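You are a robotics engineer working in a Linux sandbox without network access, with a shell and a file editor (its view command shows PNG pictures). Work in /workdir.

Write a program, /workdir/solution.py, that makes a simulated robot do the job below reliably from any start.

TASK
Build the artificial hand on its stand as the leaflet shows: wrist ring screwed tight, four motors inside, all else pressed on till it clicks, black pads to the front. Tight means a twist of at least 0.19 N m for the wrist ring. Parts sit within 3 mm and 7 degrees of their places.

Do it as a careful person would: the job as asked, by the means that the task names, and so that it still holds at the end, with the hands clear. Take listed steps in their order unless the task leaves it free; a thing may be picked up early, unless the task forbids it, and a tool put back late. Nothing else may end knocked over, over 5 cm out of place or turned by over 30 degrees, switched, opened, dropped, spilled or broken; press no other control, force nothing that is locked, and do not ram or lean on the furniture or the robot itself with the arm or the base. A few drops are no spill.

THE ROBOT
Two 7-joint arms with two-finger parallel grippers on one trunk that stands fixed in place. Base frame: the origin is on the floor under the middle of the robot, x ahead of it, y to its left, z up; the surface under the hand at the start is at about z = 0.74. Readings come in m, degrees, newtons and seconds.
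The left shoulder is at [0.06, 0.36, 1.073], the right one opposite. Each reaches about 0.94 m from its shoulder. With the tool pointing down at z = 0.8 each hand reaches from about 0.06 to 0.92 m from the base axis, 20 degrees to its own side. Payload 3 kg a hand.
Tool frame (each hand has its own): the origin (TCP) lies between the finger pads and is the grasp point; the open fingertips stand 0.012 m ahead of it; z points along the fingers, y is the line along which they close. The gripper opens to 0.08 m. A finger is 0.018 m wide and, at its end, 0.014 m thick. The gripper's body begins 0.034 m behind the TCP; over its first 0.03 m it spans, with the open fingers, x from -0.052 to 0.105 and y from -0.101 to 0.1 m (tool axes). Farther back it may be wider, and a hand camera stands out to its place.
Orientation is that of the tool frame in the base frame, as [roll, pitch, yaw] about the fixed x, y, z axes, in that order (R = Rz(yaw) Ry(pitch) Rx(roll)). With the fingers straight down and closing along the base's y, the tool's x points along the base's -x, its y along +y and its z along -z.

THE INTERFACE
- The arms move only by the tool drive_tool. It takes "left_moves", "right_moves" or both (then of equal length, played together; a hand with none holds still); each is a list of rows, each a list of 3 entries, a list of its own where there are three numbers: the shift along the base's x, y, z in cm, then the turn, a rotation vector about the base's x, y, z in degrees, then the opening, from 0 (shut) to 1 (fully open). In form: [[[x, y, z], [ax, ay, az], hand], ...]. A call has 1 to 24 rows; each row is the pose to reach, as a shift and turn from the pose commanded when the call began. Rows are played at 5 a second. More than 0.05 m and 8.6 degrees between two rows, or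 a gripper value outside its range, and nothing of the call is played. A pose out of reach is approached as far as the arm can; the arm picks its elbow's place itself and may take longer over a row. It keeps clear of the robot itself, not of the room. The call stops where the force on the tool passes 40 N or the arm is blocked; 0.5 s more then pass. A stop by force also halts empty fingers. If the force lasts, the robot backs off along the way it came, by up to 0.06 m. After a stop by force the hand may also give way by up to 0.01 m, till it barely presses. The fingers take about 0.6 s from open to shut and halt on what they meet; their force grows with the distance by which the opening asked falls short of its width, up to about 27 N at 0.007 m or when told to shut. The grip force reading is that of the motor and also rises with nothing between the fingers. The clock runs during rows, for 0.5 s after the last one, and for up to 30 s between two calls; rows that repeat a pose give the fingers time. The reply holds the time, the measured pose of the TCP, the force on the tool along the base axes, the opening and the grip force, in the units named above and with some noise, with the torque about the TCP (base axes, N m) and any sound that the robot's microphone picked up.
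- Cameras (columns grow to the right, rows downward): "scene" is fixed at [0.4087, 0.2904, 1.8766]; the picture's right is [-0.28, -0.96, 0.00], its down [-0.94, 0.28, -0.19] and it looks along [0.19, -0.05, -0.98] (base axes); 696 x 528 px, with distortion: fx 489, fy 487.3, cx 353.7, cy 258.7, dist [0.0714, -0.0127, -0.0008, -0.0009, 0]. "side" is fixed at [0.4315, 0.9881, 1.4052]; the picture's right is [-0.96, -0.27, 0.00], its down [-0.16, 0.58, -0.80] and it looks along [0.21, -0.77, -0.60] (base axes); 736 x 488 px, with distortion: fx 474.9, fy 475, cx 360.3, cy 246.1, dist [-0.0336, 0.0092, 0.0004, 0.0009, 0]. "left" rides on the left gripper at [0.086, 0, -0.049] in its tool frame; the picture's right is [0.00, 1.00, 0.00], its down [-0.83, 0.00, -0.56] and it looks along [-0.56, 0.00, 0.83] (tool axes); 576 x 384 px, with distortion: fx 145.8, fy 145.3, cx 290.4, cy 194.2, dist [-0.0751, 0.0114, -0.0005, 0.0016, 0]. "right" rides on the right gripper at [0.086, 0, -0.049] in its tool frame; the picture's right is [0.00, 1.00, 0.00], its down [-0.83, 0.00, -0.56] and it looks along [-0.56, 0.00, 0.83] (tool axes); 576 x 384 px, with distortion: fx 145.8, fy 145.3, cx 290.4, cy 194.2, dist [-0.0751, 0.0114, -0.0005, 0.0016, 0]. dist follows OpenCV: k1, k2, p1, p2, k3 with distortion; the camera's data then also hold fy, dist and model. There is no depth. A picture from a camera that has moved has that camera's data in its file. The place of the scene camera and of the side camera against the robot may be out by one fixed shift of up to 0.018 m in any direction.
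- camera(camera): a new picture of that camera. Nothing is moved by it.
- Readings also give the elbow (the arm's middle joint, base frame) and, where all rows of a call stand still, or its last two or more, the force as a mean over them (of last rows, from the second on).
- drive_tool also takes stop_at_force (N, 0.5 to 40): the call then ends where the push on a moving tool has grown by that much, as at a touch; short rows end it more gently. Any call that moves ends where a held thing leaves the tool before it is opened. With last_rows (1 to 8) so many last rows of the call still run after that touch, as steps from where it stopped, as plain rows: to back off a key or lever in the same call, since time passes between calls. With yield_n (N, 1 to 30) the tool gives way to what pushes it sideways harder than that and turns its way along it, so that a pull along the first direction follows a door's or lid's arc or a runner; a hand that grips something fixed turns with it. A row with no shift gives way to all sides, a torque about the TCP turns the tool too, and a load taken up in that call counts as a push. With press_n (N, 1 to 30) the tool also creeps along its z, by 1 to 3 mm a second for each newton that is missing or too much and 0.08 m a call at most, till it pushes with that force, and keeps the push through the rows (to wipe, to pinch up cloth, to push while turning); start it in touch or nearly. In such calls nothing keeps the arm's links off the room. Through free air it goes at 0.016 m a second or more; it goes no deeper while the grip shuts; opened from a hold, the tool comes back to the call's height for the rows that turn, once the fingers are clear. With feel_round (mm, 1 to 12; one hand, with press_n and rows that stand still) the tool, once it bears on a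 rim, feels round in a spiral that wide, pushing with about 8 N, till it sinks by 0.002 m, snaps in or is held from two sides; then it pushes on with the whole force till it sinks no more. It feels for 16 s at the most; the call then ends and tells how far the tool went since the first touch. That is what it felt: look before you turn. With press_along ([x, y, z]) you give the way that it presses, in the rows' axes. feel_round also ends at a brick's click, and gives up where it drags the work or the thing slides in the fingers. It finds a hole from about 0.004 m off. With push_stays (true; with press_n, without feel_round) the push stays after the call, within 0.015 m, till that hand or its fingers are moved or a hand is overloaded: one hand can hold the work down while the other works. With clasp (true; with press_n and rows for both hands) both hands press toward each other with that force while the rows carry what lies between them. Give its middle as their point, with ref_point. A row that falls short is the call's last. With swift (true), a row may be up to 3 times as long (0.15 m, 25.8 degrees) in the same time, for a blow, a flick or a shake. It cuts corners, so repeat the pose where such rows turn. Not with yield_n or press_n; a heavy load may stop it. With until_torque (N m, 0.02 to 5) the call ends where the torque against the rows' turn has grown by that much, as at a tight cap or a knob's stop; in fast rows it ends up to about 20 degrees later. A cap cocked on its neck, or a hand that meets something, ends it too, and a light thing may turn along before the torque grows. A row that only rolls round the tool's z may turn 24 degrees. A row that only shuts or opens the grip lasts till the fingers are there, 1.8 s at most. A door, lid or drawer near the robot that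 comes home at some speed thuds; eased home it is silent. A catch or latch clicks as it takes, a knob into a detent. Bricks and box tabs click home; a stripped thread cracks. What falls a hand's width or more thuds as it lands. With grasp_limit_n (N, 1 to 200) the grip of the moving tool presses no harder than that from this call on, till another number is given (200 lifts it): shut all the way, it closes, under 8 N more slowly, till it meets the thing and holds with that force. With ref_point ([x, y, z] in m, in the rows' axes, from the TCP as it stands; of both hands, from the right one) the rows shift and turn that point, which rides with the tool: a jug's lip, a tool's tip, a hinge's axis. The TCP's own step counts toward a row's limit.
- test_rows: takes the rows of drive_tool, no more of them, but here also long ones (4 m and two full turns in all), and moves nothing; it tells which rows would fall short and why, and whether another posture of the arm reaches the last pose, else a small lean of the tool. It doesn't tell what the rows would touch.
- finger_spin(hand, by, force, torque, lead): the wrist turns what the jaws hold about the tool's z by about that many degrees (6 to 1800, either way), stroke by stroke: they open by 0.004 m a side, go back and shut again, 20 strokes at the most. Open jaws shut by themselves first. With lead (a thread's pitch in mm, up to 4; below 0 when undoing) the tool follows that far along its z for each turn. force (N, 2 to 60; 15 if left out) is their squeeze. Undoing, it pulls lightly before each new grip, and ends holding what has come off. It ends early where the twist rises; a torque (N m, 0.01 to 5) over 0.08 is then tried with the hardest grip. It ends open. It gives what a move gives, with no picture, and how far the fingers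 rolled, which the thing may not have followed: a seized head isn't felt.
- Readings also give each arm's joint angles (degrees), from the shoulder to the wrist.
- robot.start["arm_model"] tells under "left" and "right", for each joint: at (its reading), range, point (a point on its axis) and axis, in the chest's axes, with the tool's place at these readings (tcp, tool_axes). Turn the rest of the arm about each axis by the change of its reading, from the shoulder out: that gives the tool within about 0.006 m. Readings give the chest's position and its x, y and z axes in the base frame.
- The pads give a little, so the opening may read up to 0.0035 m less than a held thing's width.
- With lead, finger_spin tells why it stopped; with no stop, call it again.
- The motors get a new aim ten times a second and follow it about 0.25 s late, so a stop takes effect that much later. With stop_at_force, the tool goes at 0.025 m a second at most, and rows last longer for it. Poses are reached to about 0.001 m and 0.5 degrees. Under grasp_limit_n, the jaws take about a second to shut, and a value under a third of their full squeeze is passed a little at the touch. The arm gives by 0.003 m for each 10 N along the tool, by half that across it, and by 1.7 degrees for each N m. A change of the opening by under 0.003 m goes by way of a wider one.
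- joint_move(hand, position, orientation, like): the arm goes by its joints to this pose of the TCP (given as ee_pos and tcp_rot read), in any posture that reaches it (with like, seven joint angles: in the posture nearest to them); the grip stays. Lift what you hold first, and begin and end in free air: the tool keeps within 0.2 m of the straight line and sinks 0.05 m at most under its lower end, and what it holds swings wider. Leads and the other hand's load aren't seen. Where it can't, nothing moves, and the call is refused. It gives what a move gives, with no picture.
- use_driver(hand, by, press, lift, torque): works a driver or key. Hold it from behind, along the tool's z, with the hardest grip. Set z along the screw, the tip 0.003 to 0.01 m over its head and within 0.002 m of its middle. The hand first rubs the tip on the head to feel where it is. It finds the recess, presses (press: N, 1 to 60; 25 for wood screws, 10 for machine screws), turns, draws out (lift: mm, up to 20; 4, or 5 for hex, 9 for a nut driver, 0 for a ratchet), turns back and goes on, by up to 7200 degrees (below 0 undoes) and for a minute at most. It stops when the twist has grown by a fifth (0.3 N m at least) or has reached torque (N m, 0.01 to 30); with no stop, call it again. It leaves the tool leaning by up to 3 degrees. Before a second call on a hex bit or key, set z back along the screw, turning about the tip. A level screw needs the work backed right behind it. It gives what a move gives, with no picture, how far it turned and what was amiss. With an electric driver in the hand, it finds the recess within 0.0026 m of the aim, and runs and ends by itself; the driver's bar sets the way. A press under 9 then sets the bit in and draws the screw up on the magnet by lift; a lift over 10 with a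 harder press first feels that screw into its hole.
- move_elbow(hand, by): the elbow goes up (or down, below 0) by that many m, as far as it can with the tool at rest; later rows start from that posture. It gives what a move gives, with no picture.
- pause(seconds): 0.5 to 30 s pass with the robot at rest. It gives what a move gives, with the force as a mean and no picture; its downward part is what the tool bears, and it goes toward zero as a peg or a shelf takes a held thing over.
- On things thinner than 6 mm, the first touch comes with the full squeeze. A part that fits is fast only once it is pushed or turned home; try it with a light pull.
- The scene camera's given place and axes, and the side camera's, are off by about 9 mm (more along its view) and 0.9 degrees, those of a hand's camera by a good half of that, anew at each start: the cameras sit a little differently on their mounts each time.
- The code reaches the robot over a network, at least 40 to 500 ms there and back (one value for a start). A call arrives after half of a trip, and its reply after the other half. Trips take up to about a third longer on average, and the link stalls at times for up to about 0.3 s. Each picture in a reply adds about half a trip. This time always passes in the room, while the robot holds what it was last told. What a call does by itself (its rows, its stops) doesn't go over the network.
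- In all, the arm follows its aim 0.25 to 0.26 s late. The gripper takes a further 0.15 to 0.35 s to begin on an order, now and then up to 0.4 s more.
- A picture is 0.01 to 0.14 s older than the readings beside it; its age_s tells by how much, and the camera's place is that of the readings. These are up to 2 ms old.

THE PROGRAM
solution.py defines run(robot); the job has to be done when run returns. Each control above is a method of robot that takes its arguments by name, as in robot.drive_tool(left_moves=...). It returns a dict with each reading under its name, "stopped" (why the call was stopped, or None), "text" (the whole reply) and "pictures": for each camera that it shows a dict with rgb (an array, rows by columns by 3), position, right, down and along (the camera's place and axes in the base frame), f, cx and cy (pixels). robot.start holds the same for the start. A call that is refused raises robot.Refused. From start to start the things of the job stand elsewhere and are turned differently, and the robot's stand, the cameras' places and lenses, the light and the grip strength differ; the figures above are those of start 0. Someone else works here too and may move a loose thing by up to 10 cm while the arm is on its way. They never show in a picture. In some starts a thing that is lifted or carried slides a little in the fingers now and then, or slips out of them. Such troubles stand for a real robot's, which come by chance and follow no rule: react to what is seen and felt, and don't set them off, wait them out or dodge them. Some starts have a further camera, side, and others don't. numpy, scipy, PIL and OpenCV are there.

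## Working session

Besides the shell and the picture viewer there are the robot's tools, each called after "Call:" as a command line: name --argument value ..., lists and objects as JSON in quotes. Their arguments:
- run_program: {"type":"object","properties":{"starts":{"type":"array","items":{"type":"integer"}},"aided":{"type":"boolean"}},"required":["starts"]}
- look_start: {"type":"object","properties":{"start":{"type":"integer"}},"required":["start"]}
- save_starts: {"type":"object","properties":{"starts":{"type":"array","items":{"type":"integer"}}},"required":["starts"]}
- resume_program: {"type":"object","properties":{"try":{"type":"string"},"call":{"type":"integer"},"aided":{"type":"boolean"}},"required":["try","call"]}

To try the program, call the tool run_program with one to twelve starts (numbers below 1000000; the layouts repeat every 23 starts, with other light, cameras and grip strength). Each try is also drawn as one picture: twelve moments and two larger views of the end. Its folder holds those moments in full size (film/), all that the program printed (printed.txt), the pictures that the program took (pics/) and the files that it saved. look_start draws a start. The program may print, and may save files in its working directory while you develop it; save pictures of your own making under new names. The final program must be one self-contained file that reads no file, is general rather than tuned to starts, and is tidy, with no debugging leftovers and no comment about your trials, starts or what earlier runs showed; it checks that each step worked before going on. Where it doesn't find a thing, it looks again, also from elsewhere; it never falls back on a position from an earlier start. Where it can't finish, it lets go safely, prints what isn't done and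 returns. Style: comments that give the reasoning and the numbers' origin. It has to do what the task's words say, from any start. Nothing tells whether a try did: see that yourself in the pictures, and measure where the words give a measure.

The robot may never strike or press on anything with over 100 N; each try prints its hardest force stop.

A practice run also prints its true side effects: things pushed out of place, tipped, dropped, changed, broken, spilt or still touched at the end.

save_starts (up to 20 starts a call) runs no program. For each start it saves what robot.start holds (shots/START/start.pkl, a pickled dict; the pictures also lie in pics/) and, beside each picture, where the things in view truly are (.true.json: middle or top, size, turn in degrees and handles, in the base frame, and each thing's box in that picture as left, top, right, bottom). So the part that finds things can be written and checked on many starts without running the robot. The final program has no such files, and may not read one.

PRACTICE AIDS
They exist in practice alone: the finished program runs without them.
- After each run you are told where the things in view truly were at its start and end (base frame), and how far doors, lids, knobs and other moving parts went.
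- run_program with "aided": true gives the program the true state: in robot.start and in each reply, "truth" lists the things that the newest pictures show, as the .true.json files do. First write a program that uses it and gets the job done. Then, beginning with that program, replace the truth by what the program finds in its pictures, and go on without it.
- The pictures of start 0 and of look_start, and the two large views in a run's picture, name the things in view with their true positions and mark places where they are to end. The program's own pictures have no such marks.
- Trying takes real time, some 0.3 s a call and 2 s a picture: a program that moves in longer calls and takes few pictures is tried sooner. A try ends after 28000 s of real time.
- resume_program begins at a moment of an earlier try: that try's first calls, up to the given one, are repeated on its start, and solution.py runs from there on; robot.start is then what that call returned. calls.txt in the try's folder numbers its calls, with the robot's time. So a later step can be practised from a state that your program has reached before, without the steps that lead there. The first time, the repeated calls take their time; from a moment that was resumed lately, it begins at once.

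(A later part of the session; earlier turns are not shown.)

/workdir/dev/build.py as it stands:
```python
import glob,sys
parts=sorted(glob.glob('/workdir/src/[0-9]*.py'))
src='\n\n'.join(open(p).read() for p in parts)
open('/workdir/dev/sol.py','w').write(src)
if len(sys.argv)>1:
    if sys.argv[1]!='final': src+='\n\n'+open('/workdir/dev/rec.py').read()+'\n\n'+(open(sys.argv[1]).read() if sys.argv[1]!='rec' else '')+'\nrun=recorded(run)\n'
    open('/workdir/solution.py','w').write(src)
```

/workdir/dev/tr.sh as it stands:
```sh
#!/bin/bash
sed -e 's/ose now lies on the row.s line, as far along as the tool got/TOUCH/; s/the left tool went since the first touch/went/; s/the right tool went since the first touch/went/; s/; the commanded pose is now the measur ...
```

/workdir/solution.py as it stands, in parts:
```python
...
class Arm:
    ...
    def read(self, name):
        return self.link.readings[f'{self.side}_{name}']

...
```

```bash
cd /workdir/dev; python calls.py 032_start42 176 186 motor | cut -c1-330; ./tr.sh 032_start42 | sed -n '/^ 17[5-9]/,/^ 186/p'
```

```text
176 469.8 drive l 17  [759.  149.8 914.6] -105/0 w 11.3 g 25 F [-0.1, 0.1, 0.2]    ([0.759, 0.149, 0.899], -156.0, 1, array([-0.8,  0.2, 15.6]))
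177 469.8 camer l 0  [759.  149.8 914.6] -105/0 w 11.3 g 25 F [-0.1, 0.1, 0.2]    ([0.759, 0.149, 0.899], -156.0, 1, array([-0.8,  0.2, 15.6]))
178 471.4 drive l 2 {'stop_at_force': 3} [760.4 148.9 908.3] -105/0 w 11.3 g 25 F [0.2, 0.0, -0.3]    ([0.76, 0.148, 0.892], -156.0, 1, array([-1. , -0.2, 16.3]))
179 472.7 drive l 7 {'stop_at_force': 3} [760.5 149.8 903.2] -105/0 w 11.3 g 24 F [-0.9, 0.3, -0.5]  stopped in row 3 (left hand): the force on the tool changed by as much  ([0.76, 0.149, 0.887], -156.0, 1, array([-0.9, -0.2, 16.2]))
180 476.8 drive l 4 {'press_n': 5, 'feel_round': 4} [760.2 149.7 883.5] -105/0 w 11.3 g 25 F [-0.1, 1.3, 0.5]  stopped in row 4 (left hand): it sank and bears again, or is held from  ([0.76, 0.149, 0.868], -156.0, 1, array([-0.8, -0. , 15.5]))
181 478.2 drive l 4 {'press_n': 4} [760.2 149.6 883.5] -105/0 w 11.3 g 25 F [-1.5, 0.7, 2.2]    ([0.76, 0.149, 0.868], -156.0, 1, array([-0.7, -0. , 15.5]))
182 479.4 drive l 1  [760.2 149.5 883.5] -105/0 w 19.1 g 0 F [-1.0, -0.3, 0.8]  stopped in row 1 (left hand): the force on the tool passed its limit a  ([0.76, 0.149, 0.866], -157.0, 0, array([-0.5, -0. , 17.5]))
183 480.7 drive l 3  [760.6 149.9 913.8] -105/0 w 24.2 g 0 F [0.1, -0.2, -0.1]    ([0.76, 0.149, 0.866], -157.0, 0, array([-1. , -0.3, 47.8]))
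184 484.6 drive l 14  [671.  245.6 804.3] -45/5 w 24.2 g 0 F [0.1, 0.3, -0.2]    ([0.672, 0.245, 0.757], -113.0, 0, array([ 3. ,  0.1, 47.2]))
185 484.6 camer l 0  [671.  245.6 804.3] -45/5 w 24.2 g 0 F [0.1, 0.3, -0.2]    ([0.672, 0.245, 0.757], -113.0, 0, array([ 3. ,  0.1, 47.2]))
186 486.1 drive l 1  [670.8 244.6 796. ] -45/5 w 24.2 g 0 F [-0.5, 0.5, 0.8]    ([0.672, 0.245, 0.757], -113.0, 0, array([ 2.9,  1. , 38.9]))
 175 465.2 held moved [ 0. 0. 0. -0. 0. 0.] E [-0.3 0.5 0.3] yaw -39.1 tilt 0.4/1 | plan E [-0.3 0.5 0.3] yaw -39.1 tilt 0.4/1
 175 465.2 picked w 11.3
 177 469.8 held moved [ 0. 0. 0.1 -0. 0. -0. ] E [-0.1 0.3 -0.4] yaw -38.9 tilt 0.2/1 | plan E [-0.1 0.3 -0.4] yaw -38.9 tilt 0.2/1
 178 471.4 {'sf': 3} pos [760.4 148.9 908.3] F [0.2, 0.0, -0.3] w 11.3 
 179 472.7 {'sf': 3} pos [760.5 149.8 903.2] F [-0.9, 0.3, -0.5] w 11.3 TOUCH 
 179 472.7 touch - home [ 0.8 -0.3 21.2] home [759.7 150.1 882. ]
 180 476.8 {'press_n': 5, 'feel_round': 4} pos [760.2 149.7 883.5] F [-0.1, 1.3, 0.5] [-0.82, 0.63, 1.56] w 11.3 d from two sides [('went', [-0.0001, 0.0001, -0.0192])]
 181 478.2 {'press_n': 4} pos [760.2 149.6 883.5] F [-1.5, 0.7, 2.2] [-1.31, 0.22, 3.32] w 11.3 
 182 479.4 {} pos [760.2 149.5 883.5] F [-1.0, -0.3, 0.8] [-1.57, 0.23, 5.07] w 19.1 after the stop) 
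 183 480.7 let go E [-0.5 0.6 0. ] yaw -37.8 tilt 0.0/0
 183 480.7 MOVE l motor [0.672 0.244 0.757] z0 pick -45/5 o12 put -75/5 o12 tcp[-0. -1. 39.] w12 c2.7 -> [0.759 0.171 0.849]
 185 484.6 confirm moved [ 0.1 -0.5 0. 0. 0. -0.6] E [-0.3 -0.4 -0. ] yaw -37.4 tilt 0.0/0
 187 487.6 {'sf': 4} pos [672.2 243.8 779.5] F [0.3, 0.2, -0.2] w 24.2 
 190 490.2 held moved [-0.3 0. 0. -0. 0. 0. ] E [-0.6 -0.1 0.3] yaw -22.3 tilt 0.4/1 | plan E [-0.8 -0.3 0.3] yaw -22.3 tilt 0.4/1
 190 490.2 picked w 10.8
 192 493.8 held moved [ 0.1 -0. -0.1 -0. 0. 0. ] E [ 0. -0.1 -0.2] yaw -22.4 tilt 0.3/2 | plan E [ 0.1 -0.1 -0.2] yaw -22.4 tilt 0.3/2
 193 495.4 {'sf': 3} pos [758. 169.1 914.5] F [-0.6, -0.6, -0.3] w 10.8 
 194 496.7 {'sf': 3} pos [756.6 168.7 911. ] F [0.5, -0.4, -0.8] w 10.8 TOUCH 
 194 496.7 touch - home [-2.9 -0.9 22.5] home [759.5 169.6 888.5]
 195 503.9 {'press_n': 5, 'feel_round': 4} pos [760.2 170. 889. ] F [0.5, 0.5, 0.0] [-0.38, -0.3, 3.0] w 10.8 d from two sides [('went', [0.003, 0.0012, -0.0219])]
 196 505.3 {'press_n': 4} pos [760.3 169.9 889. ] F [-0.9, 0.5, 3.7] [-1.21, 0.38, 3.67] w 10.8 
 198 507.9 let go E [-0.6 -0.4 0. ] yaw -21.8 tilt 0.0/0
 198 507.9 MOVE l motor [0.8 0.292 0.757] z0 pick -58/5 o12 put -75/5 o12 tcp[-0. -1. 39.] w12 c2.7 -> [0.759 0.192 0.849]
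 200 510.8 confirm moved [0.6 0.1 0. 0. 0. 2.7] E [-0.7 -0.7 0. ] yaw -173.0 tilt 0.0/0
 202 513.9 {'sf': 4} pos [799.4 292.8 779.5] F [0.8, -0.5, 0.6] w 23.7 
 205 516.5 held moved [-0.1 0. -0.1 -0. 0. 0. ] E [0.4 0.3 0.1] yaw 67.0 tilt 0.0/0 | plan E [0.4 0.3 0.2] yaw 67.0 tilt 0.0/0
 205 516.5 picked w 10.7
 207 520.1 held moved [ 0.1 0. 0.1 -0. 0. -0. ] E [ 0.2 -0. 0.2] yaw 50.5 tilt 0.1/0 | plan E [0.3 0. 0.1] yaw 50.5 tilt 0.1/0
 208 521.9 {'sf': 3} pos [758.4 194.3 914.2] F [0.2, -0.4, 0.1] w 10.4 
 209 523.2 {'sf': 3} pos [759.2 193.5 909.8] F [1.0, 0.2, -1.0] w 10.5 TOUCH 
 209 523.2 touch - home [ 0.2 0.2 21.3] home [759. 193.3 888.5]
 210 530.0 {'press_n': 5, 'feel_round': 4} pos [760.3 193.6 888.9] F [-0.7, 0.2, 0.4] [-0.44, -0.06, 2.99] w 10.5 d from two sides [('went', [0.0007, 0.0001, 0.0001])]
 211 531.5 {'press_n': 4} pos [760.3 193.5 888.9] F [-2.0, -0.3, 2.6] [-2.35, 0.87, 3.19] w 10.5 
 213 534.5 let go E [-0.6 -0.4 0. ] yaw 51.2 tilt 0.0/0
 213 534.5 MOVE l knuckle bar [0.69 0.03 0.758] z0 pick 180/5 o12 put -90/5 o12 tcp[ 1. -1. 18.] w32 c1.2 -> [0.759 0.16 0.871]
 215 539.3 confirm moved [-0.4 -0.7 -0. 0. 0. -0.1] E [-0.6 -0.3 0.3] yaw -0.1 tilt 0.0/0
 217 543.5 {'sf': 4} pos [688.5 32.4 759.4] F [0.2, -0.1, 0.3] w 44.7 
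 220 546.5 held moved [-0.3 0.1 0. -0.1 0.1 0.2] E [-0.9 -0.3 0.3] yaw -0.2 tilt 0.3/0 | plan E [-1.2 -0.2 0.2] yaw -0.4 tilt 0.5/0
 220 546.5 picked w 32.3
 222 551.9 held moved [-0.1 -0. -0. -0. 0.1 -0. ] E [ 0.3 -0.6 0.2] yaw -0.6 tilt 0.4/1 | plan E [ 0.3 -0.7 0.3] yaw -0.6 tilt 0.4/1
 223 553.6 {'sf': 3} pos [757.8 157.5 906.7] F [-0.6, 0.8, -0.4] w 32.3 
 224 555.5 {'sf': 3} pos [758.5 157.3 890.8] F [5.3, -1.1, -3.1] w 32.3 TOUCH snap
 224 555.5 touch - home [ 0.5 -0.5 0.4] home [758. 157.8 890.4]
 226 558.5 let go E [ 0.1 0. -0.6] yaw 0.2 tilt 0.0/0
 226 558.5 MOVE l battery [0.642 0.144 0.763] z0 pick -117/5 o12 put 0/5 o12 tcp[-0. -4. 47.] w32 c2.2 -> [0.785 0.16 0.834]
 229 562.5 confirm moved [ 0.1 -0.2 0. -0. 0. 0.7] 
 231 565.8 {'sf': 4} pos [639. 140. 784.8] F [1.1, 1.0, 1.2] w 44.4 
 234 568.8 held moved [ 0. 0.4 0.3 -0. -0. -0. ] | plan 
 234 568.8 picked w 32.5
 237 577.3 {'sf': 4} pos [789.7 158.8 907. ] F [-1.1, 1.1, -0.2] w 32.5 
 238 577.3 held moved [ 0. -0.2 0. -0. 0. 0. ] | plan 
 239 579.0 {'sf': 3} pos [790.3 160.2 899.9] F [0.3, -0.6, -0.6] w 32.5 
 240 580.6 {'sf': 3} pos [789.8 160. 888. ] F [0.0, 0.1, -1.4] w 32.5 TOUCH 
 240 580.6 touch - home [-0.1 -0.1 10. ] home [789.9 160.1 878. ]
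 241 583.3 {'press_n': 5, 'feel_round': 4} pos [790.2 159.9 877.4] F [-0.5, 0.2, 1.0] [-0.16, -0.24, 1.36] w 32.5 d from two sides snap [('went', [0.0001, 0.0002, -0.0008])]
 243 586.1 let go 
 243 586.1 MOVE l thumb link [0.618 0.016 0.762] z0 pick -124/5 o12 put -90/5 o12 tcp[10. -1. 39.] w22 c2.2 -> [0.757 0.102 0.829]
 246 592.5 confirm moved [ 0.1 -0.3 0. -0. 0. 0.3] E [-0.6 -0.1 -0.1] yaw 0.5 tilt 0.0/0
 248 595.7 {'sf': 4} pos [615. 12. 779.6] F [-0.2, 0.5, -0.4] w 33.4 
 251 598.3 held moved [-0.1 0.2 -0. -0.1 -0. 0.1] E [ 0.9 -0.1 -0. ] yaw 0.3 tilt 0.4/0 | plan E [ 0.7 -0. -0. ] yaw 0.3 tilt 0.4/0
 251 598.3 picked w 22.0
 253 604.4 {'sf': 4} pos [756.5 93.9 888.8] F [-0.2, 0.3, -0.5] w 22.0 
 254 604.4 held moved [ 0.1 0.1 -0.1 0.1 0. -0.1] E [ 0.8 0.4 -0. ] yaw 0.1 tilt 0.1/0 | plan E [0.7 0.5 0.1] yaw 0.1 tilt 0.0/0
 255 606.2 {'sf': 3} pos [754.7 92.2 882.1] F [0.5, 0.2, -1.0] w 22.0 
 256 608.0 {'sf': 3} pos [756.2 91.9 869.3] F [0.1, 0.0, -0.7] w 22.0 TOUCH snap
 256 608.0 touch - home [0.4 0.3 1.1] home [755.8 91.6 868.2]
 258 610.9 let go E [ 0. 0.2 -0.6] yaw 0.2 tilt 0.0/0
 258 610.9 STAGE l thumb tip [0.642 0.084 0.758] z0 pick 11/0 o12 put -120/0 o12 tcp[-0. -0. 19.] w20 c1.4 -> [0.631 0.152 0.74 ]
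 261 618.2 confirm moved [0.7 0.4 0. 0. 0. 3.1] 
 263 621.9 {'sf': 4} pos [638.7 83.2 759.3] F [0.4, -0.3, -0.6] w 32.0 
 266 624.5 held moved [ 0.2 -0.2 0.6 -0. -0. -0. ] | plan 
 266 624.5 picked w 21.0
 268 630.0 held moved [-0.3 0.2 1.7 0. -0.1 0. ] | plan 
 270 633.1 {'sf': 2} pos [632.4 152.8 759.6] F [0.0, -0.7, -0.4] w 20.9 TOUCH 
 273 637.1 let go 
 273 637.1 MOVE l thumb tip [0.63 0.15 0.758] z0 pick -30/5 o17 put -90/5 o17 tcp[-0. -3. 27.] w22 c0.9 -> [0.757 0.09 0.862]
 276 642.2 confirm moved [1.5 0.1 0. 0. 0. 0. ] 
 278 645.8 {'sf': 4} pos [628.5 148.8 766. ] F [-0.4, 0.8, -0.3] w 38.5 
 281 648.4 held moved [ 0.1 0.3 0.8 -0. -0. 0. ] | plan 
 281 648.4 picked w 23.6
 283 652.6 held moved [-0. -0.5 -0.3 -0.1 -0. 0. ] | plan 
 284 654.4 {'sf': 3} pos [754.4 91.6 903.3] F [0.4, -0.1, -0.3] w 23.2 
 285 655.8 {'sf': 3} pos [755. 91.7 899.2] F [-0.7, 0.2, 0.3] w 23.2 TOUCH 
 285 655.8 touch - home [ 0.7 -0.2 11.6] home [754.3 91.9 887.6]
 286 658.6 {'press_n': 5, 'feel_round': 4} pos [754.7 92.3 890. ] F [-0.6, -0.3, -0.1] [-0.54, 1.23, 2.3] w 23.0 d from two sides snap [('went', [-0.0003, 0.0004, -0.0084])]
 288 661.0 let go 
 288 661.0 MOVE l finger link [0.599 0.545 0.775] z0 pick -133/0 o12 put 0/0 o12 tcp[-0. -0. 30.] w18 c0.6 -> [0.76 0.129 0.895]
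 291 666.6 confirm moved [-0.4 0.1 0. 0. 0. -0.3] E [-0.3 0.1 0.2] yaw -0.3 tilt 0.0/0
 293 670.5 {'sf': 4} pos [596.7 546.8 780.3] F [0.3, -0.5, -0.2] w 30.2 
 296 673.1 held moved [-0.1 -0.1 -0.3 -0. 0. -0. ] E [-1. -0.3 -0.8] yaw 0.6 tilt 0.1/0 | plan E [-1.1 -0.3 -0.4] yaw 0.6 tilt 0.1/0
 296 673.1 picked w 17.6
 298 678.8 held moved [ 0. 0. -0. 0. -0.1 0. ] E [ 0.8 -0.3 -0.3] yaw 0.2 tilt 0.3/1 | plan E [ 0.8 -0.3 -0.3] yaw 0.2 tilt 0.3/1
 299 680.6 {'sf': 3} pos [760.2 128.5 937.5] F [0.3, -0.2, 0.7] w 17.6 
 300 681.9 {'sf': 3} pos [760.5 127.9 934.5] F [-0.1, 0.6, 1.2] w 17.6 TOUCH 
 300 681.9 touch - home [ 0.9 -0.6 9.2] home [759.6 128.5 925.3]
 301 684.8 {'press_n': 5, 'feel_round': 4} pos [760.9 128.5 925.7] F [0.6, 0.7, 0.9] [0.83, 0.93, 2.29] w 17.6 d from two sides snap [('went', [0.0008, 0.0003, -0.0086])]
 303 687.8 let go E [-0.2 0.6 -0.2] yaw 0.2 tilt 0.0/0
 303 687.8 MOVE l finger link [0.685 0.536 0.765] z0 pick -88/20 o12 put 90/20 o12 tcp[-4. -1. 38.] w20 c2.8 -> [0.759 0.15 0.898]
 306 693.0 confirm moved [-0.5 -0.5 0. 0. -0. 1. ] E [-0.7 -0.7 0. ] yaw 1.2 tilt 0.0/0
 308 696.4 {'sf': 4} pos [686.1 532.5 776.2] F [0.4, -0.3, 0.2] w 31.5 
 311 699.2 held moved [ 0.2 0.1 -0.3 0.1 0. 0. ] E [-0.1 -0.5 -0.5] yaw 0.1 tilt 0.5/0 | plan E [-0.1 -0.6 -0.2] yaw 0.1 tilt 0.4/0
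 311 699.2 picked w 19.4
 314 708.6 {'sf': 4} pos [758.2 153.7 955.8] F [0.2, 0.7, 0.4] w 19.4 
 315 708.6 held moved [-0.1 -0. 0.2 -0. -0. -0. ] E [ 0.2 0.8 -0.5] yaw 0.5 tilt 0.2/0 | plan E [ 0.2 0.7 -0.7] yaw 0.5 tilt 0.2/0
 316 710.2 {'sf': 3} pos [758. 153.8 948.8] F [-0.4, 0.7, -0.3] w 19.4 
 317 711.5 {'sf': 3} pos [757.7 152.9 944.2] F [0.7, -0.8, 0.9] w 19.4 TOUCH 
 317 711.5 touch - home [-1. 0.4 10.1] home [758.7 152.5 934.1]
 318 714.8 {'press_n': 5, 'feel_round': 4} pos [759.2 153. 934.5] F [0.7, -0.5, 0.2] [0.94, -0.63, 2.29] w 19.4 d from two sides snap [('went', [0.001, -0.0002, -0.0087])]
 320 717.7 let go E [-0.3 0.6 -0.2] yaw 0.2 tilt 0.0/0
 320 717.7 MOVE l finger link [0.839 0.668 0.765] z0 pick 69/30 o12 put -90/30 o12 tcp[-6. -1. 37.] w20 c3.6 -> [0.759 0.171 0.895]
 323 723.4 confirm moved [-0.3 0.2 0. 0. 0. -0.1] E [-0.6 -0.4 0. ] yaw -0.4 tilt 0.0/0
 325 726.9 {'sf': 4} pos [836. 663.2 778. ] F [-0.5, -0.7, 0.1] w 31.1 
 328 729.3 held moved [ 0.2 0.2 -0.1 0.2 -0. -0. ] E [ 0.3 -1. 0.1] yaw -0.4 tilt 0.1/1 | plan E [ 0.4 -1.2 0.2] yaw -0.3 tilt 0.3/1
 328 729.3 picked w 19.0
 331 738.5 {'sf': 4} pos [756.9 179.8 954.2] F [-0.4, -0.2, -0.2] w 19.0 
 332 738.5 held moved [ 0. -0.1 -0.1 -0.2 0. 0. ] E [-0.1 0.6 0. ] yaw -0.2 tilt 0.2/1 | plan E [-0. 0.6 0.1] yaw -0.2 tilt 0.1/1
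 333 740.3 {'sf': 3} pos [759.1 175. 946.9] F [0.2, 0.4, 0.2] w 19.0 
 334 741.6 {'sf': 3} pos [758.3 175.1 942.4] F [-0.1, 0.5, -0.3] w 19.0 TOUCH 
 334 741.6 touch - home [-0.3 -0.7 9.4] home [758.6 175.8 933. ]
 335 744.7 {'press_n': 5, 'feel_round': 4} pos [759. 175.8 933.6] F [0.1, 0.7, -0.4] [0.62, 1.21, 2.31] w 19.0 d from two sides snap [('went', [0.0008, 0.0008, -0.0087])]
 337 747.5 let go E [-0.4 0.6 -0.2] yaw -0.8 tilt 0.0/0
 337 747.5 STAGE l finger link [0.876 0.534 0.765] z0 pick -14/20 o12 put 15/20 o12 tcp[-0. -1. 30.] w18 c3.9 -> [0.831 0.31 0.74 ]
 339 754.0 . joint {'hand': 'left'} pos [ 580.1 519.7 1059.9] F [0.4, -0.5, 0.4] w 32.0 
 339 754.0 parked left [-24. 43. 43. 88. 3. 53. -82.] [-18. 12. 3. 102. -6. 85. -14.]
 341 758.1 confirm moved [-0. 0.6 0. 0. -0. 0.6] E [-0.1 0.3 0. ] yaw -0.5 tilt 0.0/0
 343 761.9 {'sf': 4} pos [875.2 533.8 768.6] F [0.3, 0.2, 0.3] w 30.1 
 346 764.4 held moved [ 0.1 0.2 0.2 -0. -0.2 0. ] E [-0.1 -0.2 -0.2] yaw -0.4 tilt 0.3/0 | plan E [-0.2 -0.1 -0.4] yaw -0.5 tilt 0.3/0
 346 764.4 picked w 17.9
 348 767.4 held moved [ 0. -0.1 0. -0. -0. -0. ] E [0.1 0.7 0.5] yaw -0.1 tilt 0.5/1 | plan E [0.2 0.7 0.4] yaw -0.1 tilt 0.5/1
 350 770.9 {'sf': 2} pos [826.8 311.9 768.8] F [0.0, -0.5, 1.1] w 17.9 TOUCH 
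 353 774.3 let go E [ 3. -2. 0.] yaw -0.0 tilt 0.0/0
 353 774.3 MOVE l finger link [0.83 0.31 0.765] z0 pick -75/20 o12 put -90/20 o12 tcp[-4. -1. 38.] w20 c2.4 -> [0.759 0.192 0.891]
 356 779.6 confirm moved [-2.7 -2.3 0. 0. 0. 0.8] E [0.1 0. 0. ] yaw 0.8 tilt 0.0/0
 356 779.6 picked w 31.6
 356 779.6 MOVE l finger link [0.827 0.312 0.765] z0 pick -74/20 o12 put -90/20 o12 tcp[-4. -1. 38.] w20 c2.4 -> [0.759 0.192 0.891]
 358 782.1 confirm moved [-0.2 -0.1 0. 0. 0. -0.1] E [-0.1 0.2 0. ] yaw 0.6 tilt 0.0/0
 360 785.6 {'sf': 4} pos [825.5 315.9 778.1] F [0.5, 0.2, -0.2] w 31.6 
 363 788.0 held moved [ 0.3 -0.1 0.1 -0. -0.1 -0. ] E [-0.3 0.9 -0.5] yaw 0.6 tilt 0.2/0 | plan E [-0.4 1.2 -0.6] yaw 0.6 tilt 0.2/0
 363 788.0 picked w 19.0
 365 793.9 {'sf': 4} pos [761.6 195.3 947.7] F [0.5, -0.2, 0.6] w 19.0 
 366 793.9 held moved [-0. -0. -0.1 -0.1 0. 0. ] E [-0.4 1. 0.6] yaw 0.0 tilt 0.1/0 | plan E [-0.4 1. 0.7] yaw 0.0 tilt 0.1/0
 367 795.5 {'sf': 3} pos [757.8 195.5 943.7] F [0.2, 0.3, 1.1] w 19.0 
 368 797.3 {'sf': 3} pos [759.1 196.4 929.8] F [-0.2, 0.1, -0.5] w 19.0 TOUCH snap
 368 797.3 touch - home [0.5 0.6 0.9] home [758.6 195.8 928.9]
 370 800.1 let go E [-0.4 0.6 -0.2] yaw 0.2 tilt 0.0/0
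 370 800.1 MOVE l fingertip [0.586 0.087 0.762] z0 pick -73/0 o12 put 0/0 o12 tcp[-0. -2. 30.] w18 c0.5 -> [0.76 0.129 0.935]
 373 805.0 confirm moved [-0.5 -0.3 0. 0. 0. 0.6] E [-0. 0.3 -0.2] yaw 0.7 tilt 0.0/0
 375 808.7 {'sf': 4} pos [586. 85.4 769.9] F [0.3, 0.1, -0.2] w 29.9 
 378 811.3 held moved [-0. 0.2 0.5 0.1 0. 0. ] E [-0.1 0.2 0.3] yaw -0.2 tilt 0.3/0 | plan E [-0.1 0.4 -0.2] yaw -0.2 tilt 0.4/0
 378 811.3 picked w 17.2
 380 815.7 held moved [ 0. -0.1 -0. -0. -0. 0. ] E [-0.3 -0.1 0.3] yaw 0.1 tilt 0.4/0 | plan E [-0.2 -0.1 0.4] yaw 0.1 tilt 0.4/0
 381 817.5 {'sf': 3} pos [757.6 128.7 978.3] F [0.4, 0.7, 0.5] w 17.2 
 382 818.8 {'sf': 3} pos [757.8 128.8 974.2] F [0.2, 0.1, -0.3] w 17.2 TOUCH 
 382 818.8 touch - home [-0.4 0.3 10. ] home [758.2 128.5 964.2]
 383 821.3 {'press_n': 5, 'feel_round': 4} pos [758.3 128.2 965.6] F [0.0, 0.6, 1.3] [-0.41, -0.1, 1.91] w 17.2 d from two sides snap [('went', [0.0, -0.0003, -0.0008])]
 385 823.9 let go E [-0.5 0.5 -1.4] yaw 0.2 tilt 0.0/0
 385 823.9 MOVE l fingertip [0.574 0.227 0.762] z0 pick -36/9 o20 put -90/9 o16 tcp[ 0. -2. 25.] w19 c2.8 -> [0.759 0.15 0.938]
 388 828.3 confirm moved [-0.5 0.1 -0. -0. -0. 2.1] E [-1.1 0.4 -0.2] yaw 2.6 tilt 0.0/0
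 390 831.9 {'sf': 4} pos [574.3 228.9 763.9] F [0.6, 0.1, 0.3] w 39.2 
 393 834.7 held moved [ 0.1 0.4 0.3 0. -0. -0. ] E [-1.1 0.5 -0.2] yaw 0.5 tilt 0.2/0 | plan E [-1.4 0.3 -0.5] yaw 0.5 tilt 0.2/0
 393 834.7 picked w 18.9
 395 840.7 {'sf': 4} pos [760. 147.9 981.4] F [0.0, -0.4, 0.1] w 18.8 
 396 840.7 held moved [-0.2 -0.1 -0.3 -0.1 0. 0. ] E [ 0.4 1.5 -0.6] yaw 0.2 tilt 0.2/0 | plan E [ 0.5 1.3 -0.3] yaw 0.2 tilt 0.1/0
 397 842.5 {'sf': 3} pos [756.7 150. 976.4] F [0.2, 0.3, 0.7] w 18.8 
 398 843.8 {'sf': 3} pos [755.6 149.4 972.3] F [-0.4, -1.0, 0.6] w 18.8 TOUCH 
 398 843.8 touch - home [-1.3 -0.6 10.7] home [756.9 150. 961.6]
 399 847.4 {'press_n': 5, 'feel_round': 4} pos [757.2 151.1 962.2] F [1.4, 0.7, 0.5] [0.91, 0.45, 2.73] w 18.8 d from two sides snap [('went', [0.0009, 0.0007, -0.009])]
 401 850.0 let go E [-0.6 0.5 -1.4] yaw 0.2 tilt 0.0/0
 401 850.0 MOVE l fingertip [ 0.772 -0.058 0.762] z0 pick -64/22 o20 put -91/22 o20 tcp[-4. -4. 36.] w19 c2.8 -> [0.759 0.171 0.935]
 404 854.9 confirm moved [-1.4 0.1 -0. 0. 0. 1.1] E [-0.7 0.6 -0.2] yaw 1.1 tilt 0.0/0
 406 858.0 {'sf': 4} pos [766.5 -54.2 774.5] F [-0.2, -0.2, -1.3] w 39.4 
 409 860.6 held moved [-0. -0. 0.7 -0. -0. 0. ] E [-1.1 2.2 0. ] yaw -1.0 tilt 0.4/1 | plan E [-1.1 2.2 -0.7] yaw -1.0 tilt 0.4/1
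 409 860.6 picked w 18.9
 411 867.9 {'sf': 4} pos [755.4 174.7 990.2] F [-0.8, -0.3, 0.0] w 18.9 
 412 867.9 held moved [-0.1 -0.3 0. -0. 0. -0. ] E [-0.1 1.6 -0.1] yaw -0.6 tilt 0.2/1 | plan E [ 0.2 1.5 -0.1] yaw -0.6 tilt 0.2/1
 413 869.5 {'sf': 3} pos [756.1 174.4 983.4] F [-0.2, -0.3, -0.6] w 18.9 
 414 870.7 {'sf': 3} pos [756.1 174.3 980.1] F [-0.5, -0.3, 1.1] w 18.5 TOUCH 
 414 870.7 touch - home [ 0.3 -0.3 11.2] home [755.8 174.6 968.9]
 415 875.6 {'press_n': 5, 'feel_round': 4} pos [755.8 176.6 970.2] F [0.2, 1.2, -0.2] [-0.51, 0.49, 3.4] w 18.5 d from two sides snap [('went', [-0.0004, 0.0022, -0.0098])]
 417 878.2 let go E [-0.7 0.5 -1.4] yaw -0.8 tilt 0.0/0
 417 878.2 STAGE r fingertip [ 0.787 -0.134 0.762] z0 pick 134/5 o12 put 150/5 o12 tcp[-0. -2. 24.] w18 c3.9 -> [0.633 0.148 0.74 ]
 418 883.7 parked left [-17. 32. 34. 95. 0. 44. -81.] [-25. 12. 11. 102. -7. 86. -12.]
 421 889.9 confirm moved [-0.6 0.5 0. 0. -0. 0.2] E [ 0.4 -0.1 -0.2] yaw -0.7 tilt 0.0/0
 423 893.8 {'sf': 4} pos [ 788.1 -135.5 764.3] F [-0.6, -0.3, -0.2] w 29.5 
 426 896.4 held moved [-0.5 -0.1 -0.3 -0. 0. 0. ] E [ 0.8 -0.3 -0.4] yaw -0.7 tilt 0.2/0 | plan E [ 0.6 -0.8 -0.1] yaw -0.7 tilt 0.2/0
 426 896.4 picked w 17.1
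 428 901.0 held moved [ 0. 0. 0.5 0. 0. -0. ] E [ 0.2 -0. 0.2] yaw -0.2 tilt 0.5/1 | plan E [ 0.2 0. -0.3] yaw -0.2 tilt 0.5/1
 430 904.6 {'sf': 2} pos [632.8 150.3 764.5] F [-0.4, 0.8, 0.2] w 17.1 TOUCH 
 433 908.1 let go E [-1. -1. -0.2] yaw 0.0 tilt 0.0/0
 433 908.1 MOVE l fingertip [0.63 0.15 0.762] z0 pick -120/9 o20 put -90/9 o16 tcp[ 0. -2. 25.] w19 c3.3 -> [0.759 0.192 0.931]
 435 914.4 parked right [ 27. 64. 24. 64. -32. 57. -93.] [-15. 11. -0. 103. -5. 85. -14.]
 437 919.6 confirm moved [-1.6 -0.2 0. 0. 0. 0.3] E [-0.4 0.5 -0.2] yaw 0.3 tilt 0.0/0
 439 923.4 {'sf': 4} pos [631.4 151.4 764. ] F [0.0, -0.3, -0.1] w 39.7 
 442 926.0 held moved [ 0.2 0.3 0.5 -0.2 -0.1 0. ] E [ 0.6 -0.2 -0.3] yaw 0.5 tilt 0.1/1 | plan E [ 0.4 0.1 -0.8] yaw 0.5 tilt 0.2/1
 442 926.0 picked w 18.9
 444 933.1 {'sf': 4} pos [754.9 190.2 974.6] F [-0.8, 0.1, -0.4] w 18.9 
 445 933.1 held moved [-0. -0. -0.3 0. 0. -0. ] E [ 0.4 -0.3 -0.4] yaw 0.2 tilt 0.2/1 | plan E [ 0.4 -0.4 -0.1] yaw 0.2 tilt 0.2/1
 446 934.9 {'sf': 3} pos [756.8 190.9 968.7] F [-0.4, 0.0, 0.5] w 18.9 
 447 936.7 {'sf': 3} pos [757.6 192.3 955.4] F [-1.2, -2.6, -1.0] w 18.9 TOUCH snap
 447 936.7 touch - home [0.9 0.2 0.8] home [756.7 192.1 954.6]
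 449 939.3 let go E [-0.7 0.5 -1.4] yaw 0.2 tilt 0.0/0
 450 943.0 parked left [ -6. 32. 24. 91. -18. 52. -66.] [-20. 12. 5. 102. -6. 85. -13.]
```

```bash
cd /workdir/dev; python build.py dropper.py; python -c "import ast;ast.parse(open('/workdir/solution.py').read())"
```

```text
(no output)
```

Call:
run_program --starts '[48,49,50,51,53]' --aided true

```text
start 48: the program ran to its end; ended at 311 s after 130 calls; force stops 10, the hardest at 49 N; side effects: none; picture: runs/033_start48/film.png
truly, at the start (base frame, m): finger motor middle [0.713, 0.642, 0.757], turned 21.0 degrees; finger motor middle [0.739, 0.452, 0.759], turned -94.0 degrees; finger motor middle [0.736, 0.406, 0.759], turned -94.0 degrees; finger motor middle [0.733, 0.36, 0.759], turned -94.0 degrees; wrist ring middle [0.644, 0.26, 0.75], turned 116.0 degrees; hand palm middle [0.855, 0.29, 0.777], turned 74.0 degrees; knuckle bar middle [0.791, 0.023, 0.758], turned -116.0 degrees; finger link middle [0.582, 0.293, 0.765], turned 121.0 degrees; fingertip middle [0.745, -0.118, 0.762], turned -45.0 degrees; finger link middle [0.56, 0.394, 0.765], turned -106.0 degrees; fingertip middle [0.59, 0.192, 0.762], turned 145.0 degrees; finger link middle [0.572, 0.435, 0.765], turned -125.0 degrees; fingertip middle [0.545, -0.222, 0.762], turned -7.0 degrees; finger link middle [0.641, 0.373, 0.775], turned -37.0 degrees; fingertip middle [0.708, -0.186, 0.762], turned 137.0 degrees; thumb link middle [0.616, 0.62, 0.762], turned 157.0 degrees
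truly, at the end (base frame, m): finger motor middle [0.713, 0.642, 0.757], turned 21.0 degrees; finger motor middle [0.739, 0.452, 0.759], turned -94.0 degrees; finger motor middle [0.736, 0.406, 0.759], turned -94.0 degrees; finger motor middle [0.733, 0.36, 0.759], turned -94.0 degrees; wrist ring middle [0.76, 0.16, 0.792], turned 117.0 degrees; hand palm middle [0.855, 0.29, 0.777], turned 74.0 degrees; knuckle bar middle [0.791, 0.023, 0.758], turned -116.0 degrees; finger link middle [0.582, 0.293, 0.765], turned 121.0 degrees; fingertip middle [0.745, -0.118, 0.762], turned -45.0 degrees; finger link middle [0.56, 0.394, 0.765], turned -106.0 degrees; fingertip middle [0.59, 0.192, 0.762], turned 145.0 degrees; finger link middle [0.572, 0.435, 0.765], turned -125.0 degrees; fingertip middle [0.545, -0.222, 0.762], turned -7.0 degrees; finger link middle [0.641, 0.373, 0.775], turned -37.0 degrees; fingertip middle [0.708, -0.186, 0.762], turned 137.0 degrees; thumb link middle [0.616, 0.62, 0.762], turned 157.0 degrees
wrist ring: the wrist ring slipped out
wrist ring: stopped in row 3 (left hand): the force on the tool passed its limit at 43 N (the readings are from after the stop); the commanded pose is now the measured one
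wrist ring: stopped in row 3 (left hand): the force on the tool passed its limit at 40 N (the readings are from after the stop); the commanded pose is now the measured one
wrist ring: the wrist ring slipped out
wrist ring: stopped in row 3 (left hand): the force on the tool passed its limit at 40 N (the readings are from after the stop); the commanded pose is now the measured one
wrist ring: stopped in row 3 (left hand): the force on the tool passed its limit at 40 N (the readings are from after the stop); the commanded pose is now the measured one
wrist ring: stopped in row 3 (left hand): the force on the tool passed its limit at 40 N (the readings are from after the stop); the commanded pose is now the measured one
wrist ring: the wrist ring slipped out
wrist ring: stopped in row 3 (left hand): the force on the tool passed its limit at 49 N (the readings are from after the stop); the commanded pose is now the measured one
wrist ring: stopped in row 3 (left hand): the force on the tool passed its limit at 44 N (the readings are from after the stop); the commanded pose is now the measured one
wrist ring: stopped in row 3 (left hand): the force on the tool passed its limit at 43 N (the readings are from after the stop); the commanded pose is now the measured one
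wrist ring: stopped in row 3 (left hand): the force on the tool passed its limit at 43 N (the readings are from after the stop); the commanded pose is now the measured one
Giving up: Trouble('the wrist ring could not be fitted')
Letting go where the part is: stopped in row 3 (left hand): the force on the tool passed its limit at 44 N (the readings are from after the stop); the commanded pose is now the measured one
Not done: wrist ring, palm, motor, motor, motor, motor, knuckle bar, battery, thumb link, thumb tip, finger link, finger link, finger link, finger link, fingertip, fingertip, fingertip, fingertip
real s 415 cpu 94 robot s 311.2 calls 130 MB 402

start 49: the program ran to its end; ended at 3079 s after 1432 calls; force stops 0; side effects: none; picture: runs/033_start49/film.png
truly, at the start (base frame, m): finger motor middle [0.766, 0.574, 0.759], turned -90.0 degrees; finger motor middle [0.766, 0.528, 0.759], turned -90.0 degrees; finger motor middle [0.765, 0.482, 0.759], turned -90.0 degrees; finger motor middle [0.714, 0.386, 0.757], turned 126.0 degrees; wrist ring middle [0.706, 0.317, 0.75], turned 99.0 degrees; hand palm middle [0.816, 0.223, 0.777], turned 152.0 degrees; knuckle bar middle [0.643, 0.134, 0.758], turned 51.0 degrees; finger link middle [0.631, 0.318, 0.765], turned -101.0 degrees; fingertip middle [0.703, -0.299, 0.762], turned -142.0 degrees; finger link middle [0.927, 0.318, 0.765], turned -105.0 degrees; fingertip middle [0.846, -0.113, 0.762], turned -39.0 degrees; finger link middle [0.77, 0.646, 0.75], turned -1.0 degrees; fingertip middle [0.634, 0.025, 0.762], turned -132.0 degrees; finger link middle [0.703, 0.528, 0.765], turned -122.0 degrees; fingertip middle [0.757, -0.184, 0.762], turned -67.0 degrees; thumb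 link middle [0.698, 0.653, 0.762], turned -124.0 degrees
truly, at the end (base frame, m): finger motor middle [0.76, 0.171, 0.866], turned -16.0 degrees; finger motor middle [0.76, 0.129, 0.866], turned -171.0 degrees; finger motor middle [0.76, 0.191, 0.866], turned -21.0 degrees; finger motor middle [0.76, 0.149, 0.866], turned 171.0 degrees; wrist ring middle [0.76, 0.16, 0.786], turned 66.0 degrees; hand palm middle [0.768, 0.147, 0.834], turned -90.0 degrees; knuckle bar middle [0.759, 0.16, 0.89], turned -90.0 degrees; finger link middle [0.759, 0.149, 0.923], turned -89.0 degrees; fingertip middle [0.757, 0.191, 0.954], turned -90.0 degrees; finger link middle [0.759, 0.17, 0.92], turned -90.0 degrees; fingertip middle [0.757, 0.15, 0.961], turned -91.0 degrees; finger link middle [0.759, 0.192, 0.916], turned -90.0 degrees; fingertip middle [0.757, 0.171, 0.958], turned -90.0 degrees; finger link middle [0.759, 0.128, 0.92], turned -90.0 degrees; fingertip middle [0.757, 0.129, 0.958], turned -90.0 degrees; thumb link middle [0.756, 0.096, 0.851], turned -90.0 degrees
wrist ring: the palm slipped out
wrist ring: the battery slipped out
palm: the palm slipped out
motor: the motor slipped out
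motor: the motor did not go home
motor: the motor did not go home
motor: the motor did not go home
motor: the motor slipped out
motor: the motor is not where it was
motor: the motor is not where it was
motor: the motor did not go home
motor: the motor is not where it was
motor: the motor did not go home
motor: the motor did not go home
motor: the motor did not go home
motor: the motor is not where it was
knuckle bar: the knuckle bar slipped out
battery: the battery slipped out
thumb tip: the thumb tip slipped out
thumb tip: the thumb tip is not where it was
thumb tip: the thumb tip is not where it was
Taking the right arm back another way: the right arm has no way there
fingertip: the fingertip slipped out
fingertip: the fingertip slipped out
Every part is fitted.
real s 2442 cpu 353 robot s 3079.2 calls 1432 MB 758

start 50: the program ran to its end; ended at 2568 s after 1146 calls; force stops 0; side effects: ph motor1 on the floor; picture: runs/033_start50/film.png
truly, at the start (base frame, m): finger motor middle [0.764, 0.408, 0.759], turned -93.0 degrees; finger motor middle [0.762, 0.362, 0.759], turned -93.0 degrees; finger motor middle [0.759, 0.316, 0.759], turned -93.0 degrees; finger motor middle [0.757, 0.27, 0.759], turned -93.0 degrees; wrist ring middle [0.574, 0.211, 0.75], turned -76.0 degrees; hand palm middle [0.812, 0.157, 0.777], turned 147.0 degrees; knuckle bar middle [0.787, -0.297, 0.758], turned 173.0 degrees; finger link middle [0.623, 0.616, 0.765], turned 136.0 degrees; fingertip middle [0.659, 0.254, 0.762], turned -167.0 degrees; finger link middle [0.848, 0.426, 0.765], turned 61.0 degrees; fingertip middle [0.795, -0.062, 0.762], turned 163.0 degrees; finger link middle [0.544, 0.582, 0.765], turned 99.0 degrees; fingertip middle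 [0.657, 0.065, 0.762], turned -99.0 degrees; finger link middle [0.775, 0.477, 0.749], turned 33.0 degrees; fingertip middle [0.726, -0.13, 0.762], turned -162.0 degrees; thumb link middle [0.74, 0.004, 0.762], turned -106.0 degrees
truly, at the end (base frame, m): finger motor middle [0.76, 0.099, 0.866], turned -91.0 degrees; finger motor middle [0.161, -0.005, 0.006], turned -17.0 degrees; finger motor middle [0.76, 0.12, 0.866], turned -151.0 degrees; finger motor middle [0.76, 0.079, 0.866], turned -76.0 degrees; wrist ring middle [0.76, 0.11, 0.786], turned -20.0 degrees; hand palm middle [0.768, 0.098, 0.834], turned -90.0 degrees; knuckle bar middle [0.787, -0.297, 0.758], turned 173.0 degrees; finger link middle [0.623, 0.616, 0.765], turned 136.0 degrees; fingertip middle [0.661, 0.262, 0.762], turned 176.0 degrees; finger link middle [0.848, 0.426, 0.765], turned 61.0 degrees; fingertip middle [0.795, -0.062, 0.762], turned 163.0 degrees; finger link middle [0.544, 0.582, 0.765], turned 99.0 degrees; fingertip middle [0.657, 0.065, 0.762], turned -99.0 degrees; finger link middle [0.775, 0.477, 0.749], turned 33.0 degrees; fingertip middle [0.726, -0.13, 0.762], turned -162.0 degrees; thumb link middle [0.74, 0.004, 0.762], turned -106.0 degrees
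wrist ring: the palm slipped out
palm: the palm slipped out
motor: the motor slipped out
motor: the motor slipped out
motor: the motor did not go home
motor: the motor did not go home
motor: the motor did not go home
motor: the motor did not go home
motor: the motor has shifted too far in the fingers
motor: the motor is not where it was
motor: the motor has shifted too far in the fingers
motor: the motor has shifted too far in the fingers
motor: the motor did not go home
motor: the motor did not go home
motor: the motor is not where it was
motor: the motor is not where it was
motor: the motor is not where it was
motor: none is to be found
motor: none is to be found
motor: none is to be found
motor: none is to be found
motor: none is to be found
motor: none is to be found
motor: none is to be found
motor: none is to be found
motor: none is to be found
motor: none is to be found
Giving up: Trouble('the motor could not be fitted')
Not done: motor, knuckle bar, battery, thumb link, thumb tip, finger link, finger link, finger link, finger link, fingertip, fingertip, fingertip, fingertip
real s 2101 cpu 323 robot s 2567.7 calls 1146 MB 523

start 51: the program ran to its end; ended at 739 s after 251 calls; force stops 0; side effects: none; picture: runs/033_start51/film.png
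truly, at the start (base frame, m): finger motor middle [0.881, 0.604, 0.757], turned -156.0 degrees; finger motor middle [0.76, 0.523, 0.759], turned -90.0 degrees; finger motor middle [0.76, 0.477, 0.759], turned -90.0 degrees; finger motor middle [0.76, 0.431, 0.759], turned -90.0 degrees; wrist ring middle [0.761, 0.275, 0.75], turned -120.0 degrees; hand palm middle [0.73, 0.059, 0.777], turned -104.0 degrees; knuckle bar middle [0.841, 0.066, 0.758], turned 111.0 degrees; finger link middle [0.813, 0.479, 0.765], turned 172.0 degrees; fingertip middle [0.586, 0.144, 0.762], turned -164.0 degrees; finger link middle [0.55, 0.409, 0.765], turned -94.0 degrees; fingertip middle [0.772, -0.041, 0.762], turned -54.0 degrees; finger link middle [0.707, 0.53, 0.765], turned 69.0 degrees; fingertip middle [0.546, -0.182, 0.762], turned 113.0 degrees; finger link middle [0.714, 0.361, 0.765], turned -45.0 degrees; fingertip middle [0.739, -0.238, 0.762], turned -134.0 degrees; thumb link middle [0.894, 0.527, 0.762], turned 29.0 degrees
truly, at the end (base frame, m): finger motor middle [0.881, 0.604, 0.757], turned -156.0 degrees; finger motor middle [0.76, 0.523, 0.759], turned -90.0 degrees; finger motor middle [0.76, 0.477, 0.759], turned -90.0 degrees; finger motor middle [0.76, 0.431, 0.759], turned -90.0 degrees; wrist ring middle [0.76, 0.16, 0.786], turned 116.0 degrees; hand palm middle [0.757, 0.089, 0.773], turned -45.0 degrees; knuckle bar middle [0.65, 0.249, 0.758], turned 30.0 degrees; finger link middle [0.813, 0.479, 0.765], turned 172.0 degrees; fingertip middle [0.586, 0.144, 0.762], turned -164.0 degrees; finger link middle [0.55, 0.409, 0.765], turned -94.0 degrees; fingertip middle [0.772, -0.041, 0.762], turned -54.0 degrees; finger link middle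 [0.707, 0.53, 0.765], turned 69.0 degrees; fingertip middle [0.546, -0.182, 0.762], turned 113.0 degrees; finger link middle [0.714, 0.361, 0.765], turned -45.0 degrees; fingertip middle [0.739, -0.238, 0.762], turned -134.0 degrees; thumb link middle [0.894, 0.527, 0.762], turned 29.0 degrees
wrist ring: the palm slipped out
wrist ring: the wrist ring slipped out
palm: the palm slipped out
palm: the left arm has no way there
palm: the left arm has no way there
palm: the left arm has no way there
palm: the left arm has no way there
palm: the left arm has no way there
palm: the left arm has no way there
palm: the left arm has no way there
palm: the left arm has no way there
palm: the left arm has no way there
palm: the left arm has no way there
palm: the left arm has no way there
Giving up: Trouble('the palm could not be fitted')
Not done: palm, motor, motor, motor, motor, knuckle bar, battery, thumb link, thumb tip, finger link, finger link, finger link, finger link, fingertip, fingertip, fingertip, fingertip
real s 1009 cpu 370 robot s 738.9 calls 251 MB 691

start 53: the program ran to its end; ended at 1270 s after 450 calls; force stops 0; side effects: none; picture: runs/033_start53/film.png
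truly, at the start (base frame, m): finger motor middle [0.868, 0.565, 0.757], turned 67.0 degrees; finger motor middle [0.76, 0.523, 0.759], turned -90.0 degrees; finger motor middle [0.76, 0.477, 0.759], turned -90.0 degrees; finger motor middle [0.76, 0.431, 0.759], turned -90.0 degrees; wrist ring middle [0.756, 0.267, 0.75], turned 1.0 degrees; hand palm middle [0.79, 0.072, 0.777], turned -2.0 degrees; knuckle bar middle [0.879, -0.043, 0.758], turned -178.0 degrees; finger link middle [0.549, 0.494, 0.75], turned -98.0 degrees; fingertip middle [0.56, -0.203, 0.762], turned -51.0 degrees; finger link middle [0.677, 0.677, 0.765], turned 84.0 degrees; fingertip middle [0.749, -0.023, 0.762], turned 51.0 degrees; finger link middle [0.865, 0.433, 0.765], turned 37.0 degrees; fingertip middle [0.554, 0.085, 0.762], turned 80.0 degrees; finger link middle [0.553, 0.388, 0.765], turned -11.0 degrees; fingertip middle [0.62, 0.016, 0.762], turned -63.0 degrees; thumb link middle [0.692, 0.538, 0.762], turned 40.0 degrees
truly, at the end (base frame, m): finger motor middle [0.868, 0.565, 0.757], turned 67.0 degrees; finger motor middle [0.76, 0.523, 0.759], turned -90.0 degrees; finger motor middle [0.76, 0.477, 0.759], turned -90.0 degrees; finger motor middle [0.76, 0.431, 0.759], turned -90.0 degrees; wrist ring middle [0.76, 0.16, 0.786], turned -171.0 degrees; hand palm middle [0.829, 0.255, 0.778], turned -45.0 degrees; knuckle bar middle [0.879, -0.043, 0.758], turned -178.0 degrees; finger link middle [0.549, 0.494, 0.75], turned -98.0 degrees; fingertip middle [0.56, -0.203, 0.762], turned -51.0 degrees; finger link middle [0.677, 0.677, 0.765], turned 84.0 degrees; fingertip middle [0.748, -0.024, 0.762], turned 52.0 degrees; finger link middle [0.865, 0.433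, 0.765], turned 37.0 degrees; fingertip middle [0.554, 0.085, 0.762], turned 80.0 degrees; finger link middle [0.553, 0.388, 0.765], turned -11.0 degrees; fingertip middle [0.62, 0.016, 0.762], turned -63.0 degrees; thumb link middle [0.692, 0.538, 0.762], turned 40.0 degrees
wrist ring: the palm slipped out
palm: the palm slipped out
palm: the palm is not where it was
palm: the palm is not where it was
palm: none is to be found
palm: none is to be found
palm: none is to be found
palm: none is to be found
palm: none is to be found
palm: none is to be found
palm: none is to be found
palm: none is to be found
palm: none is to be found
Giving up: Trouble('the palm could not be fitted')
Not done: palm, motor, motor, motor, motor, knuckle bar, battery, thumb link, thumb tip, finger link, finger link, finger link, finger link, fingertip, fingertip, fingertip, fingertip
real s 1191 cpu 242 robot s 1269.4 calls 450 MB 436
```

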